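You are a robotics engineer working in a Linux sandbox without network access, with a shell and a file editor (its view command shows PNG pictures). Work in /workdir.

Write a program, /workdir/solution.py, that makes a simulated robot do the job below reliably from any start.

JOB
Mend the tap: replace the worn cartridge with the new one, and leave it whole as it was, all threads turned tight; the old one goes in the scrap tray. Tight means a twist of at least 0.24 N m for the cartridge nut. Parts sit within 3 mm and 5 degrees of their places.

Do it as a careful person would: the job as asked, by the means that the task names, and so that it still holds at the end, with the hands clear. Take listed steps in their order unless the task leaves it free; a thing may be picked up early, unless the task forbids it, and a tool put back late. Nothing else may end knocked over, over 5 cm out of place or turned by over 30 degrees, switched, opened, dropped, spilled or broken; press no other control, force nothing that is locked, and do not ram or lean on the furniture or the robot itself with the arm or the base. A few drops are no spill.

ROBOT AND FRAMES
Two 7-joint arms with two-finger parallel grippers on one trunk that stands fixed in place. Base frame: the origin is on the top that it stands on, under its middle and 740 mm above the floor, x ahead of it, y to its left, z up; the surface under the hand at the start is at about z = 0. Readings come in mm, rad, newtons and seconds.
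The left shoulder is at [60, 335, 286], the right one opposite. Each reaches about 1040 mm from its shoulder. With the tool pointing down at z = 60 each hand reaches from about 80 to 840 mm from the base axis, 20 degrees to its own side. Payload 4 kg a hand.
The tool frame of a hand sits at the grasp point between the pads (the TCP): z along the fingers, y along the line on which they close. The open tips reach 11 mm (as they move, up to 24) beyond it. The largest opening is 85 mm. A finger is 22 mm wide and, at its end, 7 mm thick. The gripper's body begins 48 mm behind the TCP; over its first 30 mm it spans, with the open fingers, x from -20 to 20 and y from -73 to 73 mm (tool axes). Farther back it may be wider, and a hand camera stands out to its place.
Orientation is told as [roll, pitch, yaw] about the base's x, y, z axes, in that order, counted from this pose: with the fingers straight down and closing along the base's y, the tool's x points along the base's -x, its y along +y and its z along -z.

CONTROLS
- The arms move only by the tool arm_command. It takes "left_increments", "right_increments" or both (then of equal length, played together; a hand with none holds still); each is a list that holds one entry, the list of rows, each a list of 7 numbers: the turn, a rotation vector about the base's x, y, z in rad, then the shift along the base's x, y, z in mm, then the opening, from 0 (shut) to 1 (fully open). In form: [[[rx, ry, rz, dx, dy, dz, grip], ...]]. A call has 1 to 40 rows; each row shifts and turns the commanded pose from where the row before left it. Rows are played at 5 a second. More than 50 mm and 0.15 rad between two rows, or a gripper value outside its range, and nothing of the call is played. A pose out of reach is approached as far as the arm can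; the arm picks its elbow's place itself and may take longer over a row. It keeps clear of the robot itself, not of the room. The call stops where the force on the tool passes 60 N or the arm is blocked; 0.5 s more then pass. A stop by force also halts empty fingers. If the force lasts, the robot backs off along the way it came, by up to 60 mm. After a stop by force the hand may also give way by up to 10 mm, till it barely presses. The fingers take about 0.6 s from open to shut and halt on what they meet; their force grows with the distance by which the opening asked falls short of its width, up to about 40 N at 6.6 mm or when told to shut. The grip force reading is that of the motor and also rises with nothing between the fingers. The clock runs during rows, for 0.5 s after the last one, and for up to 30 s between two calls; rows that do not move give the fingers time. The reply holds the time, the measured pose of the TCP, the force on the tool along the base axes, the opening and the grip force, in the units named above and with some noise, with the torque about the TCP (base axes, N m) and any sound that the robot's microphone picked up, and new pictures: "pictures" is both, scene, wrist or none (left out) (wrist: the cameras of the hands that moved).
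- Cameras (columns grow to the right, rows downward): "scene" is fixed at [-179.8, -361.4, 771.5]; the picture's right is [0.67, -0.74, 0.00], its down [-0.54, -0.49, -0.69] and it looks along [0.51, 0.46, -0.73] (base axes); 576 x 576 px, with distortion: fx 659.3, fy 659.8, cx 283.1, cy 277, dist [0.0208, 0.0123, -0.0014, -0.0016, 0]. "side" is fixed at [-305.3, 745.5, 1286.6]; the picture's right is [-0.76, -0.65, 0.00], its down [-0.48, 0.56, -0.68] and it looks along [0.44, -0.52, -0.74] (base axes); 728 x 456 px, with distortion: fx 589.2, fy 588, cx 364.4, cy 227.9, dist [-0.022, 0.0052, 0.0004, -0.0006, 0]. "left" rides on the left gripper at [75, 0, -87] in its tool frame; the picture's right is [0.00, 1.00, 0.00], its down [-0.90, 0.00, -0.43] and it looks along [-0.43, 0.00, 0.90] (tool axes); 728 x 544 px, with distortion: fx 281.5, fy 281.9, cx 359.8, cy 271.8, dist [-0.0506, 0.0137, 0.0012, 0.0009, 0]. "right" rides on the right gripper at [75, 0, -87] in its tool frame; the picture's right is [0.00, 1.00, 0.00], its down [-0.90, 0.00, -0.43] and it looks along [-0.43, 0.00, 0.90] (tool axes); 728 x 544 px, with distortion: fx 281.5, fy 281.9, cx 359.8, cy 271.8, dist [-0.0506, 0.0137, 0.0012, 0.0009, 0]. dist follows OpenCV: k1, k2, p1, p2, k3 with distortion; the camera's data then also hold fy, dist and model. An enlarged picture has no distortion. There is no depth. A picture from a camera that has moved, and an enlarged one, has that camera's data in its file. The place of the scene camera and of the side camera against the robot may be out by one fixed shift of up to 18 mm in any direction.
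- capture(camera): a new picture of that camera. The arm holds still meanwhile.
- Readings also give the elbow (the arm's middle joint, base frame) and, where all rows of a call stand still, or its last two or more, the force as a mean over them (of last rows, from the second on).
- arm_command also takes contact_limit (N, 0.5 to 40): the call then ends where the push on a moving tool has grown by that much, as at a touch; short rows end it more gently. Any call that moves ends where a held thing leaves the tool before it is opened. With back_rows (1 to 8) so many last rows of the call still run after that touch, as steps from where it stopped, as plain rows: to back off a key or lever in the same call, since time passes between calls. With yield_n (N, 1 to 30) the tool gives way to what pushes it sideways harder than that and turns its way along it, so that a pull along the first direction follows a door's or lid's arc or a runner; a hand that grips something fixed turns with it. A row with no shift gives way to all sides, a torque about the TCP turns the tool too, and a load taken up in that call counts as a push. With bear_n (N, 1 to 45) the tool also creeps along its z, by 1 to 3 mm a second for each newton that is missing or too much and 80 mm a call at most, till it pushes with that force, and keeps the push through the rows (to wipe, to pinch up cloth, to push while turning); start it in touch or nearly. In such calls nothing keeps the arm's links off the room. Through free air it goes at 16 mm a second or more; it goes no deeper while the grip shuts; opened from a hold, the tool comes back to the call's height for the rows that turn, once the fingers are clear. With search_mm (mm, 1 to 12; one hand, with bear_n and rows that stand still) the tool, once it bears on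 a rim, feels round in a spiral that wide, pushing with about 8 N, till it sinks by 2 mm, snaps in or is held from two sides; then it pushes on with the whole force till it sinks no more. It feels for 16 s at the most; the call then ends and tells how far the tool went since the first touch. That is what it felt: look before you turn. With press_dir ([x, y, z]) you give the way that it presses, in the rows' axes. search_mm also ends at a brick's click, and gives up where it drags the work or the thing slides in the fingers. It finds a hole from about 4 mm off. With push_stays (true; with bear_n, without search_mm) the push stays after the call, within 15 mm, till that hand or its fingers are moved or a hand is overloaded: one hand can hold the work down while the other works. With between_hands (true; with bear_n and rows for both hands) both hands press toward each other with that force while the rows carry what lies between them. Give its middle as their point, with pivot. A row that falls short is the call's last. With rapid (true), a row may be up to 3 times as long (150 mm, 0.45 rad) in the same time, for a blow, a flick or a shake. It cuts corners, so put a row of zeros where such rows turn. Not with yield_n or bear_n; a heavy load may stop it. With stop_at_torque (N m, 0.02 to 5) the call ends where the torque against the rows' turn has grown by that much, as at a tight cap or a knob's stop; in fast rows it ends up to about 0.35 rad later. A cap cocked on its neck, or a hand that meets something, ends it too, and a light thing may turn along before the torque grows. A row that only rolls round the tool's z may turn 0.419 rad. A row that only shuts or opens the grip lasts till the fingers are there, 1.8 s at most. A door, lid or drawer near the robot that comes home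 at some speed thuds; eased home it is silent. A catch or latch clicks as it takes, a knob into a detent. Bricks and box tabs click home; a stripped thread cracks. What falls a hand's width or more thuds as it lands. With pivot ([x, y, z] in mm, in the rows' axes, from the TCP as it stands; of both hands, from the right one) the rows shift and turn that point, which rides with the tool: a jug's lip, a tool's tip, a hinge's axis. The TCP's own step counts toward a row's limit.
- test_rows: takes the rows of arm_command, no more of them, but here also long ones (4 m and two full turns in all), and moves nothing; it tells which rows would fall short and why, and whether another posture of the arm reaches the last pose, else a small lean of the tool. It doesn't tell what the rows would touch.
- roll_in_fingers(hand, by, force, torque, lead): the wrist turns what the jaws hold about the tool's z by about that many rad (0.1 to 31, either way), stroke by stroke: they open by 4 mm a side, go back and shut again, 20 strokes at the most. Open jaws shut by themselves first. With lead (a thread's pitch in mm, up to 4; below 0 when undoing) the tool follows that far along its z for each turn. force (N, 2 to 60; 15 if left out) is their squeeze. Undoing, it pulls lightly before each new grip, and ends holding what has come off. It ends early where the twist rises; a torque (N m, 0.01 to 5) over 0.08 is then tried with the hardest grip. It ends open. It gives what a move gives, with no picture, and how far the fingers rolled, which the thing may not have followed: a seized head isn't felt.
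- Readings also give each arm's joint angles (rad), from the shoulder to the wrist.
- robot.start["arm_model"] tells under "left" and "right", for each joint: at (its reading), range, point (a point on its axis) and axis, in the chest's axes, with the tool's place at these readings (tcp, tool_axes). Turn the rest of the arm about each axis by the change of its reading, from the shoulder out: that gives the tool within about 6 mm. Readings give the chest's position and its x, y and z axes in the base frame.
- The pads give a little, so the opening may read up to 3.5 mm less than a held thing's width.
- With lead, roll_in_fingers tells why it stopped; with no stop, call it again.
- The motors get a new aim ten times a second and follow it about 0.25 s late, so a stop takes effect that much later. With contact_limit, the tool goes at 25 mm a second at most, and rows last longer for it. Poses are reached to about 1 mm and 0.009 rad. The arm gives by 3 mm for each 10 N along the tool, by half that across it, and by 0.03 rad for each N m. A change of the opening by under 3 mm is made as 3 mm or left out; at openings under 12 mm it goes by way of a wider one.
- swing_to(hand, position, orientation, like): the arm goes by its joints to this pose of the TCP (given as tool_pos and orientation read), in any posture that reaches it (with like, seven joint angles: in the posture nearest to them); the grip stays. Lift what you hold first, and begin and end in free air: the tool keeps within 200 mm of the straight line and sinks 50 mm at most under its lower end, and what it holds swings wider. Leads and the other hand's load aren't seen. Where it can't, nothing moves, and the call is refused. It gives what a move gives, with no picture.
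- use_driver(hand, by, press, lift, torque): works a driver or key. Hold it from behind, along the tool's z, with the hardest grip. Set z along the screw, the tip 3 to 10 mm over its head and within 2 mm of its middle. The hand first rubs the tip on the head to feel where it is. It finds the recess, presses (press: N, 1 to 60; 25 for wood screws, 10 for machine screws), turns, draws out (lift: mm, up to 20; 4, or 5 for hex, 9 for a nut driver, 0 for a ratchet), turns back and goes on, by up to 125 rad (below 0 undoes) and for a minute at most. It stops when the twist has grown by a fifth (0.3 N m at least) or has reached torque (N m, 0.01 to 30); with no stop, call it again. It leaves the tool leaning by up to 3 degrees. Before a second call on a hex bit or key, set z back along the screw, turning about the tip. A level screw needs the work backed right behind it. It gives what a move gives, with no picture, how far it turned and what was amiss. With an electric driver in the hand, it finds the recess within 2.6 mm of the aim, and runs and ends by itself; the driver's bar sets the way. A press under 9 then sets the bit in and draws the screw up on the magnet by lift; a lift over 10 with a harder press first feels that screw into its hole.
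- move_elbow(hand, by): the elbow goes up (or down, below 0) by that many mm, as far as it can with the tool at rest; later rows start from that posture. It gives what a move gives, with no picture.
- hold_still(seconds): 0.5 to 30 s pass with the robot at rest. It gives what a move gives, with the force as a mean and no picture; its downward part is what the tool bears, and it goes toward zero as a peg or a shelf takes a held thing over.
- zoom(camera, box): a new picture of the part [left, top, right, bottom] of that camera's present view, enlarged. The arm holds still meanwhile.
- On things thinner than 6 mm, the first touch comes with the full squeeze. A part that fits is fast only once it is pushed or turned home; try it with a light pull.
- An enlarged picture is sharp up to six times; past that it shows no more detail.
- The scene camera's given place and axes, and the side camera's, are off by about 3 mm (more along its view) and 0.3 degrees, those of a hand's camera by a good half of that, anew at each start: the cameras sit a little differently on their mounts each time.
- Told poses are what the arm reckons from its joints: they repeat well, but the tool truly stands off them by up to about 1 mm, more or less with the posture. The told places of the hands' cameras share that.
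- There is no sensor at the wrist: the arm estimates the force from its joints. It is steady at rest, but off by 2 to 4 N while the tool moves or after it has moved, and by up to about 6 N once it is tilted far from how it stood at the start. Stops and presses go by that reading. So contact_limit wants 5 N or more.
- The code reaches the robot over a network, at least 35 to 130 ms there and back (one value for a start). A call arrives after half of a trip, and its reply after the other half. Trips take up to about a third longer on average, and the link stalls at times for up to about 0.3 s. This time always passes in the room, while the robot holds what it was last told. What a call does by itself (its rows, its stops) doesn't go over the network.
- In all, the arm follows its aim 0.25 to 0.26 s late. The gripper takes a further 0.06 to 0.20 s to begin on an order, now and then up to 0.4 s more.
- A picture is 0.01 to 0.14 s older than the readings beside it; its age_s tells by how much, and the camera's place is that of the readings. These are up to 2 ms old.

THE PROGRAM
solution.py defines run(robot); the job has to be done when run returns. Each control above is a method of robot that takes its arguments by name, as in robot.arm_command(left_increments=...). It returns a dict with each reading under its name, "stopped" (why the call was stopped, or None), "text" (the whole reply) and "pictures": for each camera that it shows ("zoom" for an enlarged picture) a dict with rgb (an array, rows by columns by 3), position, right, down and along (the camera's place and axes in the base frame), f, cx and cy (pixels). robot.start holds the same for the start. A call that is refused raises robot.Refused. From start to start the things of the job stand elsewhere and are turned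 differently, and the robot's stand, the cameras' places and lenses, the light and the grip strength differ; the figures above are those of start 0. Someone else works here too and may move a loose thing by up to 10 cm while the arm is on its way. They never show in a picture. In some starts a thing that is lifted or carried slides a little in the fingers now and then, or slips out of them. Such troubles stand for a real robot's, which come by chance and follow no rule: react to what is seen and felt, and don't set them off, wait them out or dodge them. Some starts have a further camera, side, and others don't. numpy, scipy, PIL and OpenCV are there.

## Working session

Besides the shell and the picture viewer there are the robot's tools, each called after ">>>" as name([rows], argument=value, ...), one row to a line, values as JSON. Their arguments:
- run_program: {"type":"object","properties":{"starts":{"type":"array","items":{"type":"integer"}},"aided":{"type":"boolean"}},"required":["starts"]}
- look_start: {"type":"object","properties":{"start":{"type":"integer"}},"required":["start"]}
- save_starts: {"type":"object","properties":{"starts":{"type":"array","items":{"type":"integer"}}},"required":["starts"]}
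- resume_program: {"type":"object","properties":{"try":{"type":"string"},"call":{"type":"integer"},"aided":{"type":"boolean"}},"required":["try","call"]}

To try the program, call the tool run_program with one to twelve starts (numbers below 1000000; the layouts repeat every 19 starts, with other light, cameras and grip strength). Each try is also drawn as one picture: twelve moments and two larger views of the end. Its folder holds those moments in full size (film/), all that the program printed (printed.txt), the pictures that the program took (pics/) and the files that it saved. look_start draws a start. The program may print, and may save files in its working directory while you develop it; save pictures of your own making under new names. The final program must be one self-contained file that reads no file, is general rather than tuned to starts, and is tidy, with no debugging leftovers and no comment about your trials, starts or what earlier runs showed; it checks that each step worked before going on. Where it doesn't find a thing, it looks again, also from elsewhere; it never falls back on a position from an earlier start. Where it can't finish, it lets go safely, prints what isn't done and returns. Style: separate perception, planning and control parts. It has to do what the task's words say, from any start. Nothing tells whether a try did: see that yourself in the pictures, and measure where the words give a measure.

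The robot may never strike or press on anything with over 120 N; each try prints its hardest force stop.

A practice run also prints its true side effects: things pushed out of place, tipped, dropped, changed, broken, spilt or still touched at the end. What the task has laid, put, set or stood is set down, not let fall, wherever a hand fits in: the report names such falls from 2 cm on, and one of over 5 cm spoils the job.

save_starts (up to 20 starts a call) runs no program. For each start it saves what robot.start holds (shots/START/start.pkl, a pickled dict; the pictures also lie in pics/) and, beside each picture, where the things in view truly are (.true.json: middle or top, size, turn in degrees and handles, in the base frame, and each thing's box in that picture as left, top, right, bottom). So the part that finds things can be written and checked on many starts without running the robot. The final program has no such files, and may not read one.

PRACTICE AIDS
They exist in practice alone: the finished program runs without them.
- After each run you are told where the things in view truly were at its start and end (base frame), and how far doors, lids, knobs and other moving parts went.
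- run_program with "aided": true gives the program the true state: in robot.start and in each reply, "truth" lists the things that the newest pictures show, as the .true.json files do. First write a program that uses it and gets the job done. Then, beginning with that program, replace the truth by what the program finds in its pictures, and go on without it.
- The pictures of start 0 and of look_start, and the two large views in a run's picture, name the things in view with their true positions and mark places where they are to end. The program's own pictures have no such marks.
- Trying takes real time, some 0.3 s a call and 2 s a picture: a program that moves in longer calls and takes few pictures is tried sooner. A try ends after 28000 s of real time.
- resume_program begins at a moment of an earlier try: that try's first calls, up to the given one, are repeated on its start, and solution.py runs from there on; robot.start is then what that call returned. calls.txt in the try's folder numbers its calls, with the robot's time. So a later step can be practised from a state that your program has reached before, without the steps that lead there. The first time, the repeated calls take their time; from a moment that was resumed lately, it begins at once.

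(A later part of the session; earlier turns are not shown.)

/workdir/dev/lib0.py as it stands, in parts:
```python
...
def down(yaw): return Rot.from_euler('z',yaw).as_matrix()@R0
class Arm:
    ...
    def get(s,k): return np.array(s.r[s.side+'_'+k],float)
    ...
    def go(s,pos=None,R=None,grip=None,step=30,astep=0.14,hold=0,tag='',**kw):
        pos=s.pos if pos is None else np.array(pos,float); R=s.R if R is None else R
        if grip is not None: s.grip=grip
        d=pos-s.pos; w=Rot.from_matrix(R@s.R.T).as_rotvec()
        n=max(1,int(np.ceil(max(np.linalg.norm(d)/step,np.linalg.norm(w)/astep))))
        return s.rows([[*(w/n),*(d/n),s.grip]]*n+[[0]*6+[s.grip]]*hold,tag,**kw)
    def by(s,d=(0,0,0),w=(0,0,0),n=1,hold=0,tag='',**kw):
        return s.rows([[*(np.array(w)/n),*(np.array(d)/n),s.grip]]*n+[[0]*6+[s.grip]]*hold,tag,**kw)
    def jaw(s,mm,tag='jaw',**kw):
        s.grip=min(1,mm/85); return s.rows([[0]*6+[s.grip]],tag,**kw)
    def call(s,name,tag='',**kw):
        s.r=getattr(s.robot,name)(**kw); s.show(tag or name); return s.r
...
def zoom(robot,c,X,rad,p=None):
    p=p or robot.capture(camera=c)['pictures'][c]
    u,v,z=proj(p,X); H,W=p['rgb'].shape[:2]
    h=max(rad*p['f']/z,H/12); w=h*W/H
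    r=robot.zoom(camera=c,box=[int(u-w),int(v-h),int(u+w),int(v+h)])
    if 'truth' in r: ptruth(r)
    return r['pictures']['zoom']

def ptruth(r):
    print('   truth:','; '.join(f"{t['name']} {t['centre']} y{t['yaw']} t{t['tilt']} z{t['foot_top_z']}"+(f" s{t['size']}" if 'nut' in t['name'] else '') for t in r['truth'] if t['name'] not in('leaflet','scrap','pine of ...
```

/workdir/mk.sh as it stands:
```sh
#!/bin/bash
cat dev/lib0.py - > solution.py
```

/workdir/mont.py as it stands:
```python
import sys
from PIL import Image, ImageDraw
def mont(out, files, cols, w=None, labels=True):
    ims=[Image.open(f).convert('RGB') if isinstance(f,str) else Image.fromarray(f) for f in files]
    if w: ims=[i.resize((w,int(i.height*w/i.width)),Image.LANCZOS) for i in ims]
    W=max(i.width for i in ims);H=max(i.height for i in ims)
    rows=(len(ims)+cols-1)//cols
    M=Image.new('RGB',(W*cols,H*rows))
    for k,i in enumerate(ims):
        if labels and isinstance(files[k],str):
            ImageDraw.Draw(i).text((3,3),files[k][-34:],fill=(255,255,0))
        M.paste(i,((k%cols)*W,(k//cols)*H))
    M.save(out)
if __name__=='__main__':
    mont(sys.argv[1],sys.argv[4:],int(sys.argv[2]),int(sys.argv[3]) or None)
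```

>>> resume_program(try="004_start0", call=18, aided=true)

```text
start 0: the program ran to its end; ended at 55 s after 27 calls; force stops 0; side effects: tp dome is still touched; picture: runs/005_start0/film.png
truly, at the start (base frame, mm): new cartridge middle [424.0, -115.0, 34.0], turned 140.0 degrees; dome cover middle [320.0, 20.0, 134.0], turned -90.0 degrees; tap lever middle [289.0, 20.0, 160.0], turned -90.0 degrees; scrap top [146.0, -55.0, 4.0], turned -48.0 degrees; leaflet middle [658.0, 216.0, 133.0], turned -86.0 degrees
truly, at the end (base frame, mm): new cartridge middle [424.0, -115.0, 34.0], turned 140.0 degrees; cartridge nut middle [320.0, 20.0, 130.0], turned -90.0 degrees; dome cover middle [320.0, 20.0, 136.0], turned -67.0 degrees; tap lever middle [270.0, -300.0, 16.0], turned -90.0 degrees; worn cartridge middle [320.0, 20.0, 121.0], turned -90.0 degrees; scrap top [146.0, -55.0, 4.0], turned -48.0 degrees; scrap tray middle [146.0, -55.0, 15.0], turned -48.0 degrees; leaflet middle [658.0, 216.0, 133.0], turned -86.0 degrees
] o [ 0.   -0.17  0.  ] F [-1.2  1.2 -1.4] M [-0.34, -0.12, 0.14] w 61.9 gf 0.0 q7 2.765 stop None
   truth: new cartridge [424.0, -115.0, 34.0] y140.0 t0 z[0.0, 68.0]; dome cover [320.0, 20.0, 134.0] y-90.0 t0 z[125.0, 144.0]; tap lever [270.0, -300.0, 16.0] y-90.0 t0 z[0.0, 32.0]
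 t 37.7 p [ 300.  -299.9  229.3] o [ 0.11 -0.11  0.  ] F [-1.2  1.4  0.3] M [-0.22, 0.03, -0.03] w 61.9 gf 0.0 q7 3.068 stop None
 t 40.6 p [319.7  20.4 199.5] o [0. 0. 0.] F [ 0.   1.5 -2. ] M [-0.33, 0.13, -0.06] w 61.9 gf 0.2 q7 1.89 stop None
   truth: new cartridge [424.0, -115.0, 34.0] y140.0 t0 z[0.0, 68.0]; dome cover [320.0, 20.0, 134.0] y-90.0 t0 z[125.0, 144.0]; tap lever [270.0, -300.0, 16.0] y-90.0 t0 z[0.0, 32.0]; worn cartridge [320.0, 20.0, 121.0] y-90.0 t0 z[87.0, 155.0]
 t 42.2 p [320.3  19.6 145.3] o [0. 0. 0.] F [-0.5  0.1 -1.9] M [-0.1, 0.05, -0.04] w 61.9 gf 0.0 q7 1.852 stop None
jaw t 44.2 p [320.3  20.2 146.4] o [0. 0. 0.] F [ 0.1 -0.5 -1.1] M [-0.02, 0.21, -0.17] w 48.1 gf 39.1 q7 1.852 stop None
   truth: new cartridge [424.0, -115.0, 34.0] y140.0 t0 z[0.0, 68.0]; dome cover [320.0, 20.0, 134.0] y-90.0 t0 z[125.0, 144.0]; tap lever [270.0, -300.0, 16.0] y-90.0 t0 z[0.0, 32.0]; worn cartridge [320.0, 20.0, 121.0] y-90.0 t0 z[87.0, 155.0]
pull t 45.8 p [320.5  20.5 149.3] o [0. 0. 0.] F [-1.3  0.7 -0.3] M [-0.19, -0.08, -0.06] w 48.1 gf 40.1 q7 1.854 stop None
      ['heard: pop']
pull t 47.2 p [320.2  20.3 152.3] o [0. 0. 0.] F [-0.1  0.6 -1.3] M [0.0, 0.27, -0.09] w 48.1 gf 40.0 q7 1.857 stop None
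back t 48.6 p [320.6  20.5 147.3] o [0. 0. 0.] F [-2.6 -0.2  2.5] M [-0.16, -0.13, 0.06] w 48.1 gf 39.7 q7 1.852 stop None
turn t 50.0 p [320.1  20.2 147.3] o [ 0.11 -0.06  5.61] F [-0.9  1.   2.4] M [-0.29, 0.06, 0.1] w 48.1 gf 39.4 q7 1.93 stop None
turn t 51.4 p [320.6  20.  147.3] o [ 0.11 -0.11 11.57] F [-0.7  1.1  3.1] M [-0.09, 0.04, 0.03] w 48.1 gf 39.2 q7 2.018 stop None
turn t 52.8 p [320.1  20.5 147.3] o [ 0.11 -0.06 17.19] F [-0.3  1.2  1.8] M [-0.01, 0.16, 0.0] w 48.1 gf 39.3 q7 2.096 stop None
turn t 54.2 p [320.1  20.2 147.3] o [ 0.11 -0.11 22.8 ] F [-1.   0.   1.2] M [-0.02, -0.11, 0.04] w 48.1 gf 39.4 q7 2.176 stop None
   truth: new cartridge [424.0, -115.0, 34.0] y140.0 t0 z[0.0, 68.0]; cartridge nut [320.0, 20.0, 130.0] y-90.0 t0 z[122.0, 138.0] s[35.0, 39.0, 16.0]; dome cover [320.0, 20.0, 136.0] y-67.0 t0 z[126.0, 145.0]; tap lever [270.0, -300.0, 16.0] y-90.0 t0 z[0.0, 32.0]; worn cartridge [320.0, 20.0, 121.0] y-90.0 t0 z[87.0, 155.0]
```

```bash
cd /workdir; head -8 runs/005_start0/printed.txt | cut -c1-250; cat runs/005_start0/calls.txt | tr '\n' ';'; python3 mont.py m.png 3 560 runs/005_start0/pics/*_zoom.png
```

```text
 t 25.7 p [320.3  19.9 260.1] o [0.11 0.   0.  ] F [-0.6  1.  -1.4] M [-0.2, 0.14, 0.04] w 44.7 gf 40.0 q7 2.011 stop None
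 t 28.5 p [ 299.9 -301.   259.5] o [ 0.17 -0.11 -0.11] F [-0.6  0.7 -0.7] M [-0.15, 0.14, -0.01] w 44.7 gf 39.3 q7 3.067 stop None
 t 30.7 p [ 299.9 -299.6   34.4] o [0.11 0.   0.  ] F [ 0.2  0.2 -3. ] M [-0.1, 0.11, 0.02] w 44.7 gf 39.6 q7 2.635 stop None
touch t 33.0 p [ 301.  -299.7   21.9] o [ 0.   -0.11  0.  ] F [-1.   0.5 -1.3] M [-0.03, -0.13, 0.08] w 44.7 gf 39.4 q7 2.618 stop stopped in row 8 (right hand): the force on the tool changed by as much as was asked; the commanded pose now lies on th
      ["stopped in row 8 (right hand): the force on the tool changed by as much as was asked; the commanded pose now lies on the row's line, as far along as the tool got"]
   truth: new cartridge [424.0, -115.0, 34.0] y140.0 t0 z[0.0, 68.0]; dome cover [320.0, 20.0, 134.0] y-90.0 t0 z[125.0, 144.0]; tap lever [270.0, -300.0, 17.0] y-90.0 t0 z[0.0, 33.0]
jaw t 34.4 p [ 300.8 -299.7   21.8] o [ 0.11 -0.11  0.  ] F [-1.1  0.3 -1. ] M [0.0, -0.08, 0.07] w 61.9 gf 0.1 q7 2.618 stop None
 t 35.8 p [ 300.7 -299.8  102.4] o [ 0.   -0.17  0.  ] F [-1.2  1.2 -1.4] M [-0.34, -0.12, 0.14] w 61.9 gf 0.0 q7 2.765 stop None
1 3.9 s arm_command;2 6.3 s arm_command;3 7.1 s arm_command;4 8.3 s arm_command;5 8.4 s capture;6 8.5 s zoom;7 9.7 s arm_command;8 11.3 s arm_command;9 13.1 s arm_command;10 14.5 s arm_command;11 14.6 s zoom;12 16.0 s arm_command;13 17.4 s arm_command;14 18.8 s arm_command;15 20.2 s arm_command;16 21.7 s arm_command;17 23.1 s arm_command;18 24.7 s arm_command;19 25.7 s arm_command;20 28.5 s arm_command;21 30.7 s arm_command;22 33.0 s arm_command;23 33.1 s capture;24 33.2 s zoom;25 34.4 s arm_command;26 35.8 s arm_command;27 35.9 s capture;28 36.0 s zoom;29 37.7 s arm_command;30 40.6 s arm_command;31 40.7 s capture;32 40.9 s zoom;33 42.2 s arm_command;34 44.2 s arm_command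;35 44.3 s capture;36 44.4 s zoom;37 45.8 s arm_command;38 47.2 s arm_command;39 48.6 s arm_command;40 50.0 s arm_command;41 51.4 s arm_command;42 52.8 s arm_command;43 54.2 s arm_command;44 54.4 s capture;45 54.5 s zoom;
```

View /workdir/m.png

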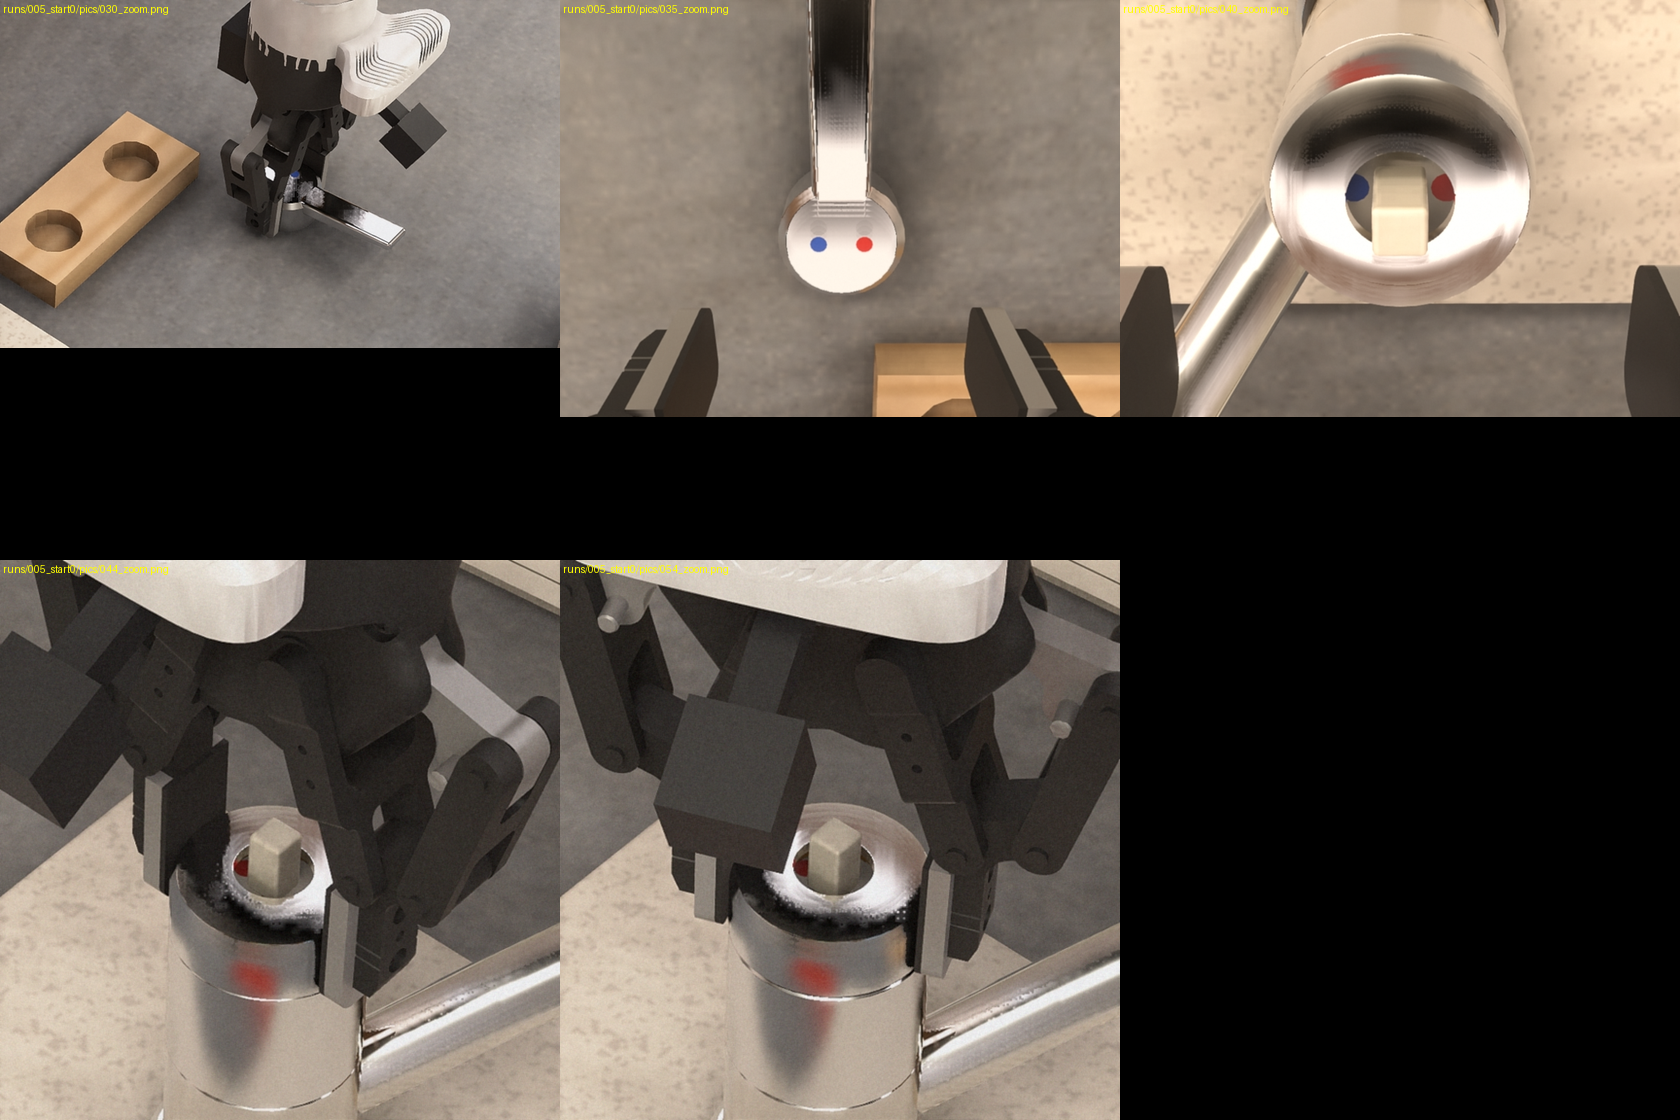

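```bash
cd /workdir; ./mk.sh <<'E'
def run(robot):
    a=Arm(robot,'right',0); l=Arm(robot,'left')
    a.go([320,20,230])
    a.go([250,-200,230])
    a.go([250,-200,35])
    a.by([0,0,-20],n=10,contact_limit=5,tag='touch')
    a.jaw(62)
    a.by([0,0,70],n=4)
    zoom(robot,'right',[250,-200,15],35)
    a.go([250,-200,230])
    a.go([320,20,200])
    zoom(robot,'right',[320,20,138],35)
    zoom(robot,'scene',[320,20,138],35)
    a.jaw(50)
    a.go([320,20,150],step=15)
    a.jaw(0)
    zoom(robot,'scene',[320,20,138],35)
    for i in range(8):
        a.by(w=[0,0,.05],n=2,hold=2,tag='turn')
    zoom(robot,'scene',[320,20,138],35)
    for i in range(8):
        a.by(w=[0,0,.78],n=4,hold=2,tag='turn')
        ptruth(robot.capture(camera='scene'))
E
```

```text
(no output)
```

>>> resume_program(try="005_start0", call=38, aided=true)

```text
start 0: the program ran to its end; ended at 90 s after 45 calls; force stops 0; side effects: tp nut is still touched; picture: runs/006_start0/film.png
truly, at the start (base frame, mm): new cartridge middle [424.0, -115.0, 34.0], turned 140.0 degrees; dome cover middle [320.0, 20.0, 134.0], turned -90.0 degrees; tap lever middle [289.0, 20.0, 160.0], turned -90.0 degrees; scrap top [146.0, -55.0, 4.0], turned -48.0 degrees; leaflet middle [658.0, 216.0, 133.0], turned -86.0 degrees
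truly, at the end (base frame, mm): new cartridge middle [424.0, -115.0, 34.0], turned 140.0 degrees; cartridge nut middle [320.0, 20.0, 131.0], turned 28.0 degrees; dome cover middle [250.0, -200.0, 9.0], turned -90.0 degrees; tap lever middle [270.0, -300.0, 16.0], turned -90.0 degrees; worn cartridge middle [320.0, 20.0, 121.0], turned -90.0 degrees; scrap top [146.0, -55.0, 4.0], turned -48.0 degrees; scrap tray middle [146.0, -55.0, 15.0], turned -48.0 degrees; leaflet middle [658.0, 216.0, 133.0], turned -86.0 degrees
y-90.0 t0 z[87.0, 155.0]
turn t 86.8 p [320.2  19.8 150.2] o [  0.     0.11 116.88] F [ 6.4  3.3 -1.7] M [-0.07, 0.48, -0.09] w 34.1 gf 39.2 q7 3.067 stop None
      ['right hand out of reach, approached as far as the arm can: row 1 (row 1: joint 6, 7 at its end (1 is at the shoulder); short by 1.0 mm and 0.192 rad)']
   truth: new cartridge [424.0, -115.0, 34.0] y140.0 t0 z[0.0, 68.0]; cartridge nut [320.0, 20.0, 131.0] y27.0 t0 z[122.0, 139.0] s[35.0, 39.0, 16.0]; dome cover [250.0, -200.0, 9.0] y-90.0 t0 z[0.0, 19.0]; tap lever [270.0, -300.0, 16.0] y-90.0 t0 z[0.0, 32.0]; worn cartridge [320.0, 20.0, 121.0] y-90.0 t0 z[87.0, 155.0]
turn t 87.7 p [320.2  19.8 150.2] o [ -0.11   0.11 117.11] F [ 9.2  6.1 -1.5] M [-0.46, 0.39, -0.05] w 34.1 gf 39.0 q7 3.068 stop None
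      ['right hand out of reach, approached as far as the arm can: row 1 (row 1: joint 6, 7 at its end (1 is at the shoulder); short by 1.0 mm and 0.192 rad)']
   truth: new cartridge [424.0, -115.0, 34.0] y140.0 t0 z[0.0, 68.0]; cartridge nut [320.0, 20.0, 131.0] y27.0 t0 z[122.0, 139.0] s[35.0, 39.0, 16.0]; dome cover [250.0, -200.0, 9.0] y-90.0 t0 z[0.0, 19.0]; tap lever [270.0, -300.0, 16.0] y-90.0 t0 z[0.0, 32.0]; worn cartridge [320.0, 20.0, 121.0] y-90.0 t0 z[87.0, 155.0]
turn t 88.7 p [320.1  19.8 150.2] o [ -0.29   0.   117.57] F [10.5  7.  -0.4] M [-0.34, 0.22, -0.1] w 34.1 gf 39.2 q7 3.077 stop None
      ['right hand out of reach, approached as far as the arm can: row 1 (row 1: joint 6, 7 at its end (1 is at the shoulder); short by 1.0 mm and 0.192 rad)']
   truth: new cartridge [424.0, -115.0, 34.0] y140.0 t0 z[0.0, 68.0]; cartridge nut [320.0, 20.0, 131.0] y28.0 t0 z[122.0, 139.0] s[35.0, 39.0, 16.0]; dome cover [250.0, -200.0, 9.0] y-90.0 t0 z[0.0, 19.0]; tap lever [270.0, -300.0, 16.0] y-90.0 t0 z[0.0, 32.0]; worn cartridge [320.0, 20.0, 121.0] y-90.0 t0 z[87.0, 155.0]
turn t 89.6 p [320.1  19.7 150.2] o [ -0.4    0.   117.51] F [13.8  7.8 -0.6] M [-0.29, 0.26, -0.07] w 34.1 gf 39.5 q7 3.072 stop None
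      ['right hand out of reach, approached as far as the arm can: row 1 (row 1: joint 6, 7 at its end (1 is at the shoulder); short by 1.0 mm and 0.192 rad)']
   truth: new cartridge [424.0, -115.0, 34.0] y140.0 t0 z[0.0, 68.0]; cartridge nut [320.0, 20.0, 131.0] y28.0 t0 z[122.0, 139.0] s[35.0, 39.0, 16.0]; dome cover [250.0, -200.0, 9.0] y-90.0 t0 z[0.0, 19.0]; tap lever [270.0, -300.0, 16.0] y-90.0 t0 z[0.0, 32.0]; worn cartridge [320.0, 20.0, 121.0] y-90.0 t0 z[87.0, 155.0]
```

```bash
cd /workdir; grep -v truth runs/006_start0/printed.txt | head -26 | cut -c1-180; tail -48 runs/006_start0/calls.txt | tr '\n' ';' | sed 's/arm_command/A/g'; python3 mont.py m.png 3 560 runs/006_start0/pics/*_zoom.png
```

```text
 t 48.4 p [319.9  19.4 230. ] o [0. 0. 0.] F [ 0.  -0.1 -0.3] M [0.1, 0.14, -0.03] w 48.1 gf 40.2 q7 1.927 stop None
 t 50.6 p [ 250.6 -199.9  229.3] o [0.11 0.   0.  ] F [-0.1  0.3 -0.1] M [-0.02, 0.12, 0.03] w 48.1 gf 39.5 q7 2.644 stop None
 t 54.2 p [ 250.1 -200.    35.2] o [-0.11  0.    0.  ] F [-2.6  0.8 -1.3] M [-0.21, -0.2, -0.05] w 48.1 gf 39.9 q7 1.21 stop None
touch t 56.7 p [ 249.7 -199.5   21.7] o [ 0.11  0.29 -0.11] F [-1.4  0.2  0.5] M [-0.16, -0.1, -0.01] w 48.1 gf 39.8 q7 0.894 stop stopped in row 9 (right hand): the force on the t
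      ["stopped in row 9 (right hand): the force on the tool changed by as much as was asked; the commanded pose now lies on the row's line, as far along as the tool got"]
jaw t 57.7 p [ 249.7 -199.5   21.7] o [ 0.11  0.29 -0.11] F [-1.5  0.7  0.1] M [-0.17, -0.11, 0.0] w 61.6 gf 0.1 q7 0.894 stop None
 t 59.1 p [ 249.6 -200.1   92. ] o [ 0.17  0.   -0.11] F [-1.1  1.2 -0.7] M [-0.33, 0.09, -0.05] w 61.6 gf 0.0 q7 1.098 stop None
 t 60.9 p [ 249.8 -200.6  229.6] o [ 0.29  0.11 -0.11] F [-0.6  1.5 -2.7] M [-0.19, -0.08, -0.07] w 61.6 gf 0.0 q7 1.37 stop None
 t 63.1 p [320.4  21.2 200. ] o [-0.17  0.17 -0.11] F [-0.1  1.9 -1.6] M [-0.33, 0.13, 0.2] w 61.6 gf 0.0 q7 1.361 stop None
jaw t 64.6 p [320.3  21.1 199.9] o [ 0.11  0.   -0.11] F [-0.9  2.7 -1.2] M [-0.46, 0.04, 0.09] w 49.7 gf 0.0 q7 1.358 stop None
 t 66.0 p [319.8  20.3 149.4] o [ 0.    0.   -0.11] F [-1.1  2.4 -0.8] M [-0.46, 0.15, 0.18] w 49.7 gf 0.1 q7 1.309 stop None
jaw t 67.8 p [319.9  20.2 149.6] o [ 0.11  0.   -0.11] F [-1.   2.1 -0.5] M [-0.79, 0.21, 0.02] w 34.1 gf 38.9 q7 1.309 stop None
turn t 69.4 p [319.9  20.2 149.7] o [0.   0.11 2.92] F [-0.3 -0.3  2.4] M [-0.22, 0.36, 0.21] w 34.1 gf 39.7 q7 1.358 stop None
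turn t 70.8 p [319.9  20.2 149.7] o [0.11 0.11 5.5 ] F [ 0.1  2.3 -0.9] M [-0.46, -0.13, 0.21] w 34.1 gf 39.4 q7 1.393 stop None
turn t 72.2 p [319.9  20.2 149.8] o [0.11 0.11 8.59] F [-0.7  2.8 -1.3] M [-0.67, -0.2, 0.01] w 34.1 gf 39.1 q7 1.442 stop None
turn t 73.7 p [319.9  20.2 149.8] o [ 0.    0.11 11.4 ] F [-0.2 -1.1  0.9] M [0.11, 0.3, -0.08] w 34.1 gf 38.9 q7 1.487 stop None
turn t 75.1 p [319.9  20.1 149.8] o [ 0.11  0.11 14.32] F [-0.3  1.4 -0.8] M [-0.37, -0.17, -0.08] w 34.1 gf 39.0 q7 1.534 stop None
turn t 76.5 p [320.   20.1 149.8] o [ 0.11  0.11 17.02] F [-2.3  3.  -1.7] M [-0.52, -0.43, 0.03] w 34.1 gf 39.1 q7 1.578 stop None
turn t 77.9 p [320.   20.1 149.9] o [ 0.06  0.23 19.88] F [-0.4  0.5 -0.8] M [0.01, -0.06, 0.0] w 34.1 gf 39.5 q7 1.625 stop None
turn t 79.3 p [320.   20.1 149.9] o [ 0.11  0.11 22.69] F [-0.1  1.6 -1.1] M [-0.43, -0.07, 0.04] w 34.1 gf 39.2 q7 1.669 stop None
turn t 81.3 p [320.2  20.  150.1] o [ 0.    0.11 67.38] F [ 0.1  0.4 -1. ] M [-0.23, -0.12, -0.04] w 34.1 gf 39.1 q7 2.377 stop None
turn t 83.5 p [320.3  19.9 150.2] o [  0.11   0.   112.01] F [-2.1  0.6  1.3] M [-0.05, -0.15, 0.16] w 34.1 gf 39.2 q7 3.06 stop None
turn t 84.9 p [320.2  19.8 150.2] o [  0.     0.   116.71] F [ 0.4  3.7 -1.6] M [-0.19, -0.07, 0.06] w 34.1 gf 39.2 q7 3.063 stop None
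      ['right hand out of reach, approached as far as the arm can: row 1 (row 1: joint 6, 7 at its end (1 is at the shoulder); short by 1.0 mm and 0.122 rad)']
turn t 85.9 p [320.2  19.8 150.2] o [  0.     0.11 117.  ] F [ 4.2  0.7 -2.1] M [0.0, 0.51, 0.02] w 34.1 gf 39.2 q7 3.068 stop None
      ['right hand out of reach, approached as far as the arm can: row 1 (row 1: joint 6, 7 at its end (1 is at the shoulder); short by 1.0 mm and 0.192 rad)']
36 44.4 s zoom;37 45.8 s A;38 47.2 s A;39 48.4 s A;40 50.6 s A;41 54.2 s A;42 56.7 s A;43 57.7 s A;44 59.1 s A;45 59.2 s capture;46 59.3 s zoom;47 60.9 s A;48 63.1 s A;49 63.3 s capture;50 63.4 s zoom;51 63.5 s capture;52 63.6 s zoom;53 64.6 s A;54 66.0 s A;55 67.8 s A;56 67.9 s capture;57 68.0 s zoom;58 69.4 s A;59 70.8 s A;60 72.2 s A;61 73.7 s A;62 75.1 s A;63 76.5 s A;64 77.9 s A;65 79.3 s A;66 79.4 s capture;67 79.5 s zoom;68 81.3 s A;69 81.5 s capture;70 83.5 s A;71 83.6 s capture;72 84.9 s A;73 85.0 s capture;74 85.9 s A;75 86.0 s capture;76 86.8 s A;77 86.9 s capture;78 87.7 s A;79 87.8 s capture;80 88.7 s A;81 88.8 s capture;82 89.6 s A;83 89.7 s capture;
```

View /workdir/m.png

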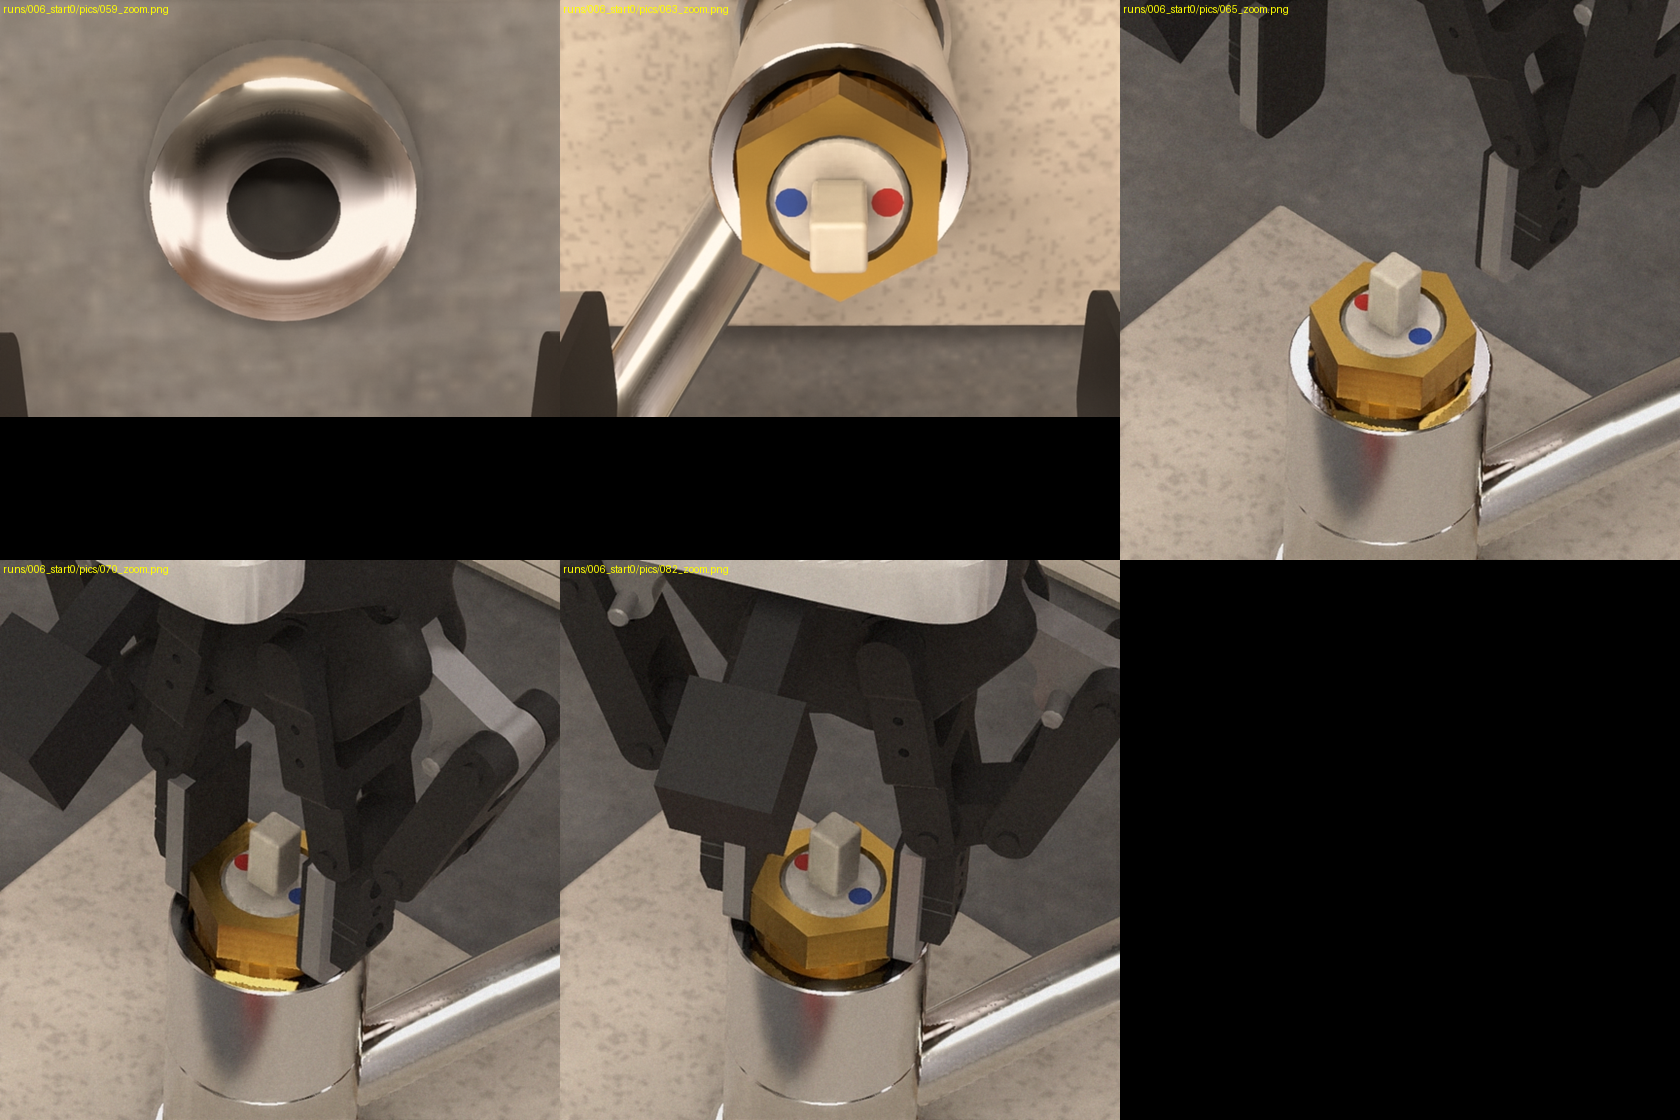

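```bash
cd /workdir; ./mk.sh <<'E'
def run(robot):
    a=Arm(robot,'right',0); l=Arm(robot,'left')
    for i in range(8):
        r=a.call('roll_in_fingers',hand='right',by=-3.14,force=30,lead=-1.5)
        ptruth(robot.capture(camera='scene'))
        if a.get('gripper_force')>5: break
    zoom(robot,'scene',[320,20,138],35)
    zoom(robot,'right',[320,20,138],35)
E
sed -i 's/not in(.leaflet.,.scrap.,.pine offcut.,.scrap tray.)))/in WHO))/' dev/lib0.py solution.py; echo "WHO=['cartridge nut']" >> dev/lib0.py; echo "WHO=['cartridge nut']" >> solution.py
```

```text
(no output)
```

>>> resume_program(try="006_start0", call=55, aided=true)

```text
start 0: the program ran to its end; ended at 251 s after 20 calls; force stops 0; side effects: tp nut is still touched; picture: runs/007_start0/film.png
truly, at the start (base frame, mm): new cartridge middle [424.0, -115.0, 34.0], turned 140.0 degrees; dome cover middle [320.0, 20.0, 134.0], turned -90.0 degrees; tap lever middle [289.0, 20.0, 160.0], turned -90.0 degrees; scrap top [146.0, -55.0, 4.0], turned -48.0 degrees; leaflet middle [658.0, 216.0, 133.0], turned -86.0 degrees
truly, at the end (base frame, mm): new cartridge middle [424.0, -115.0, 34.0], turned 140.0 degrees; cartridge nut middle [320.0, 20.0, 138.0], turned -90.0 degrees; dome cover middle [250.0, -200.0, 9.0], turned -90.0 degrees; tap lever middle [270.0, -300.0, 16.0], turned -90.0 degrees; worn cartridge middle [320.0, 20.0, 121.0], turned -90.0 degrees; scrap top [146.0, -55.0, 4.0], turned -48.0 degrees; scrap tray middle [146.0, -55.0, 15.0], turned -48.0 degrees; leaflet middle [658.0, 216.0, 133.0], turned -86.0 degrees
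 t 97.5 p [320.6  20.2 150.4] o [ 0.11 -0.11 -1.03] F [-1.4  1.7  0.2] M [-0.26, -0.05, 0.07] w 51.2 gf 0.0 q7 1.398 stop None
      ['fingers rolled: -3.142', 'strokes: 4']
   truth: cartridge nut [320.0, 20.0, 131.0] y89.0 t0 z[122.0, 139.0] s[35.0, 39.0, 16.0]
roll_in_fingers t 119.3 p [320.2  20.1 151.8] o [ 0.92 -0.29 -0.97] F [-0.7  1.1 -1. ] M [0.02, -0.04, 0.21] w 51.2 gf 0.0 q7 1.473 stop None
      ['fingers rolled: -3.142', 'strokes: 3']
   truth: cartridge nut [320.0, 20.0, 131.0] y-91.0 t0 z[123.0, 139.0] s[35.0, 39.0, 16.0]
roll_in_fingers t 141.3 p [320.1  20.2 152.1] o [ 0.17 -0.11 -0.4 ] F [ 0.1  1.3 -1.3] M [-0.32, 0.11, 0.17] w 51.2 gf 0.1 q7 1.543 stop None
      ['fingers rolled: -3.142', 'strokes: 3']
   truth: cartridge nut [320.0, 20.0, 132.0] y89.0 t0 z[123.0, 140.0] s[35.0, 39.0, 16.0]
roll_in_fingers t 162.9 p [320.4  20.3 151.6] o [ 0.11 -0.29 -0.52] F [-1.1  0.3 -1.3] M [-0.18, -0.15, 0.09] w 51.2 gf 0.1 q7 1.58 stop None
      ['fingers rolled: -3.142', 'strokes: 3']
   truth: cartridge nut [320.0, 20.0, 132.0] y-90.0 t0 z[124.0, 140.0] s[35.0, 39.0, 16.0]
roll_in_fingers t 185.2 p [321.1  20.2 151.8] o [ 0.11 -0.4  -0.29] F [-1.2  1.1 -1.2] M [-0.25, 0.09, 0.07] w 51.2 gf 0.1 q7 1.613 stop None
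      ['fingers rolled: -3.142', 'strokes: 3']
   truth: cartridge nut [320.0, 20.0, 133.0] y90.0 t0 z[124.0, 141.0] s[35.0, 39.0, 16.0]
roll_in_fingers t 207.3 p [320.6  20.2 152.7] o [ 0.29 -0.11 -0.17] F [-1.1 -0.2 -0.1] M [-0.07, 0.17, -0.08] w 51.2 gf 0.0 q7 1.641 stop None
      ['fingers rolled: -3.142', 'strokes: 3']
   truth: cartridge nut [320.0, 20.0, 133.0] y-90.0 t0 z[125.0, 141.0] s[35.0, 39.0, 16.0]
roll_in_fingers t 230.1 p [320.6  20.3 152.8] o [ 0.52  0.11 -0.11] F [-0.3  0.7  0. ] M [-0.15, 0.08, -0.02] w 51.2 gf 0.1 q7 1.665 stop None
      ['fingers rolled: -3.142', 'strokes: 3']
   truth: cartridge nut [320.0, 20.0, 133.0] y90.0 t0 z[125.0, 141.0] s[35.0, 39.0, 16.0]
roll_in_fingers t 250.1 p [320.2  19.8 158.5] o [0.69 0.   0.  ] F [-2.2  2.2 -1.8] M [-0.43, -0.1, 0.04] w 34.1 gf 40.5 q7 1.682 stop it has come off its thread and is still held
      ['fingers rolled: -3.142', 'strokes: 3', 'stopped: it has come off its thread and is still held']
   truth: cartridge nut [321.0, 20.0, 138.0] y-90.0 t0 z[130.0, 146.0] s[35.0, 39.0, 16.0]
   truth: cartridge nut [321.0, 20.0, 138.0] y-90.0 t0 z[130.0, 146.0] s[35.0, 39.0, 16.0]
   truth: cartridge nut [320.0, 20.0, 138.0] y-90.0 t0 z[130.0, 146.0] s[35.0, 39.0, 16.0]
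```

```bash
cd /workdir; tail -5 runs/007_start0/calls.txt; ./mk.sh <<'E'
WHO=['cartridge nut','worn cartridge']
def run(robot):
    a=Arm(robot,'right',0); l=Arm(robot,'left')
    a.by([0,0,40],n=8)
    a.go([320,20,220],down(0))
    zoom(robot,'scene',[320,20,170],60)
    a.go([330,-220,220],down(-1.0))
    a.go([330,-220,35])
    a.by([0,0,-20],n=10,contact_limit=5,tag='touch')
    a.jaw(50)
    a.by([0,0,60],n=4)
    zoom(robot,'right',[330,-220,10],30)
    a.go([330,-220,220])
    a.go([320,20,200],down(0))
    zoom(robot,'right',[320,20,130],35)
    a.jaw(36)
    a.go([320,20,151],step=15)
    a.jaw(0)
    for i in range(4):
        a.by([0,0,3],n=2,hold=2,tag='pull')
    a.by([0,0,50],n=10,hold=2,tag='pull')
    a.go([320,20,260])
    zoom(robot,'scene',[320,20,210],50)
    a.go([200,-100,260],down(-1.0))
    l.go([320,150,300],down(0))
    l.go([395,20,240],down(0))
    zoom(robot,'left',[320,20,100],30)
    l.go([390,20,170],down(0))
    zoom(robot,'left',[320,20,100],30)
    zoom(robot,'scene',[320,20,120],35)
E
```

```text
71 250.2 s capture
72 250.3 s capture
73 250.4 s zoom
74 250.6 s capture
75 250.7 s zoom
```

>>> resume_program(try="007_start0", call=71, aided=true)

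```text
start 0: the program ran to its end; ended at 289 s after 36 calls; force stops 0; side effects: tp old is still touched; picture: runs/008_start0/film.png
truly, at the start (base frame, mm): new cartridge middle [424.0, -115.0, 34.0], turned 140.0 degrees; dome cover middle [320.0, 20.0, 134.0], turned -90.0 degrees; tap lever middle [289.0, 20.0, 160.0], turned -90.0 degrees; scrap top [146.0, -55.0, 4.0], turned -48.0 degrees; leaflet middle [658.0, 216.0, 133.0], turned -86.0 degrees
truly, at the end (base frame, mm): new cartridge middle [424.0, -115.0, 34.0], turned 140.0 degrees; cartridge nut middle [330.0, -221.0, 8.0], turned -147.0 degrees; dome cover middle [250.0, -200.0, 9.0], turned -90.0 degrees; tap lever middle [270.0, -300.0, 16.0], turned -90.0 degrees; worn cartridge middle [200.0, -100.0, 229.0], turned -140.0 degrees; scrap top [146.0, -55.0, 4.0], turned -48.0 degrees; scrap tray middle [146.0, -55.0, 15.0], turned -48.0 degrees; leaflet middle [658.0, 216.0, 133.0], turned -86.0 degrees
 0.24, -0.05] w 49.9 gf 0.0 q7 1.716 stop None
   truth: cartridge nut [330.0, -221.0, 8.0] y-147.0 t0 z[0.0, 17.0] s[35.0, 39.0, 16.0]; worn cartridge [320.0, 20.0, 121.0] y-90.0 t0 z[87.0, 155.0]
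jaw t 267.6 p [320.5  20.  200.7] o [-0.11  0.   -0.17] F [-0.6  0.   0.1] M [0.03, 0.13, 0.05] w 35.9 gf 0.1 q7 1.716 stop None
 t 269.0 p [319.8  20.2 150.7] o [-0.23  0.   -0.17] F [-1.2  1.1 -0.4] M [-0.27, -0.17, -0.04] w 35.9 gf 0.1 q7 1.655 stop None
jaw t 270.0 p [320.   20.2 151.5] o [-0.11  0.   -0.17] F [-1.   0.4  0. ] M [-0.13, -0.13, 0.02] w 23.9 gf 39.8 q7 1.656 stop None
pull t 271.4 p [320.1  20.  153.6] o [-0.23  0.   -0.17] F [-0.3  1.7 -1.3] M [-0.29, 0.03, -0.1] w 23.9 gf 40.0 q7 1.66 stop None
pull t 272.8 p [319.9  19.8 157. ] o [-0.23  0.   -0.17] F [-0.2  1.7 -1.2] M [-0.33, 0.17, -0.07] w 23.9 gf 39.9 q7 1.663 stop None
pull t 274.2 p [319.8  19.9 160.1] o [-0.23  0.   -0.17] F [-1.4  1.8 -1.4] M [-0.32, -0.07, -0.06] w 23.9 gf 39.8 q7 1.667 stop None
pull t 275.6 p [319.8  19.8 162.7] o [-0.23  0.   -0.17] F [-0.9  1.2 -1.4] M [-0.28, 0.05, -0.14] w 23.9 gf 39.7 q7 1.67 stop None
pull t 278.6 p [320.1  20.2 213.2] o [-0.23  0.   -0.17] F [-0.7  1.9 -2.2] M [-0.16, 0.13, -0.09] w 23.7 gf 39.8 q7 1.73 stop None
 t 279.7 p [320.2  19.4 259.9] o [-0.11  0.   -0.17] F [-0.4  0.4 -2.1] M [-0.08, 0.24, 0.09] w 23.7 gf 39.9 q7 1.778 stop None
   truth: cartridge nut [330.0, -221.0, 8.0] y-147.0 t0 z[0.0, 17.0] s[35.0, 39.0, 16.0]; worn cartridge [320.0, 19.0, 229.0] y-83.0 t0 z[195.0, 264.0]
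 t 282.1 p [199.7 -99.7 259.3] o [  0.11  -0.11 -57.3 ] F [-0.3  1.7 -1.4] M [-0.15, 0.21, -0.03] w 23.7 gf 40.2 q7 1.157 stop None
 t 284.6 p [319.9 149.4 299.6] o [ 0.11 -0.11  0.  ] F [ 0.4  2.8 -1. ] M [-0.34, 0.13, 0.19] w 85.3 gf 0.0 q7 2.564 stop None
 t 286.4 p [395.7  19.9 240.3] o [0.23 0.   0.  ] F [ 0.4  3.3 -1.4] M [-0.5, 0.2, 0.35] w 85.3 gf 0.0 q7 2.615 stop None
   truth: cartridge nut [330.0, -221.0, 8.0] y-147.0 t0 z[0.0, 17.0] s[35.0, 39.0, 16.0]; worn cartridge [200.0, -100.0, 229.0] y-140.0 t0 z[195.0, 263.0]
 t 288.1 p [388.9  20.3 169.7] o [-0.52  0.11  0.11] F [1.7 1.9 0.8] M [-0.17, 0.33, 0.22] w 85.3 gf 0.0 q7 2.669 stop None
   truth: cartridge nut [330.0, -221.0, 8.0] y-147.0 t0 z[0.0, 17.0] s[35.0, 39.0, 16.0]; worn cartridge [200.0, -100.0, 229.0] y-140.0 t0 z[195.0, 263.0]
   truth: cartridge nut [330.0, -221.0, 8.0] y-147.0 t0 z[0.0, 17.0] s[35.0, 39.0, 16.0]; worn cartridge [200.0, -100.0, 229.0] y-140.0 t0 z[195.0, 263.0]
```

```bash
cd /workdir; head -8 runs/008_start0/printed.txt | cut -c1-160;  tail -37 runs/008_start0/calls.txt | tr '\n' ';' | sed 's/arm_command/A/g'; python3 mont.py m.png 4 480 runs/008_start0/pics/*_zoom.png
```

```text
 t 252.4 p [320.6  20.1 199.1] o [0.69 0.   0.  ] F [-0.6  1.3 -1.7] M [-0.23, 0.06, -0.09] w 34.1 gf 39.4 q7 1.731 stop None
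 t 253.2 p [319.   19.8 219.8] o [0. 0. 0.] F [ 0.2  0.9 -1.8] M [-0.17, 0.21, -0.1] w 34.1 gf 39.6 q7 1.747 stop None
   truth: cartridge nut [319.0, 20.0, 199.0] y-90.0 t1 z[191.0, 208.0] s[35.0, 39.0, 16.0]; worn cartridge [320.0, 20.0, 121.0] y-90.0 t0 z[87.0, 155.0]
 t 255.9 p [ 330.1 -220.1  219.6] o [ -0.17   0.11 -57.41] F [-1.1  1.4 -2.2] M [-0.14, 0.04, -0.14] w 34.1 gf 40.0 q7 1.621 stop None
 t 257.9 p [ 330.  -220.    34.6] o [  0.    -0.11 -57.3 ] F [-1.2  1.7 -1.4] M [-0.2, 0.17, 0.17] w 34.1 gf 39.9 q7 1.065 stop None
touch t 259.5 p [ 331.1 -219.6   28.6] o [  0.    -0.11 -57.3 ] F [-1.4  0.4 -1.6] M [-0.07, 0.09, 0.2] w 34.1 gf 40.0 q7 1.049 stop stopped in row 5 (right han
      ["stopped in row 5 (right hand): the force on the tool changed by as much as was asked; the commanded pose now lies on the row's line, as far along as the
jaw t 260.5 p [ 327.2 -221.2   27.4] o [ -0.4   0.  -57.3] F [-4.4 -0.4 -1.7] M [-0.31, 0.3, -0.01] w 49.9 gf 0.1 q7 1.047 stop None
71 250.2 s capture;72 252.4 s A;73 253.2 s A;74 253.3 s capture;75 253.4 s zoom;76 255.9 s A;77 257.9 s A;78 259.5 s A;79 260.5 s A;80 261.9 s A;81 262.0 s capture;82 262.1 s zoom;83 263.8 s A;84 266.3 s A;85 266.4 s capture;86 266.6 s zoom;87 267.6 s A;88 269.0 s A;89 270.0 s A;90 271.4 s A;91 272.8 s A;92 274.2 s A;93 275.6 s A;94 278.6 s A;95 279.7 s A;96 279.8 s capture;97 279.9 s zoom;98 282.1 s A;99 284.6 s A;100 286.4 s A;101 286.6 s capture;102 286.7 s zoom;103 288.1 s A;104 288.2 s capture;105 288.3 s zoom;106 288.4 s capture;107 288.5 s zoom;
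```

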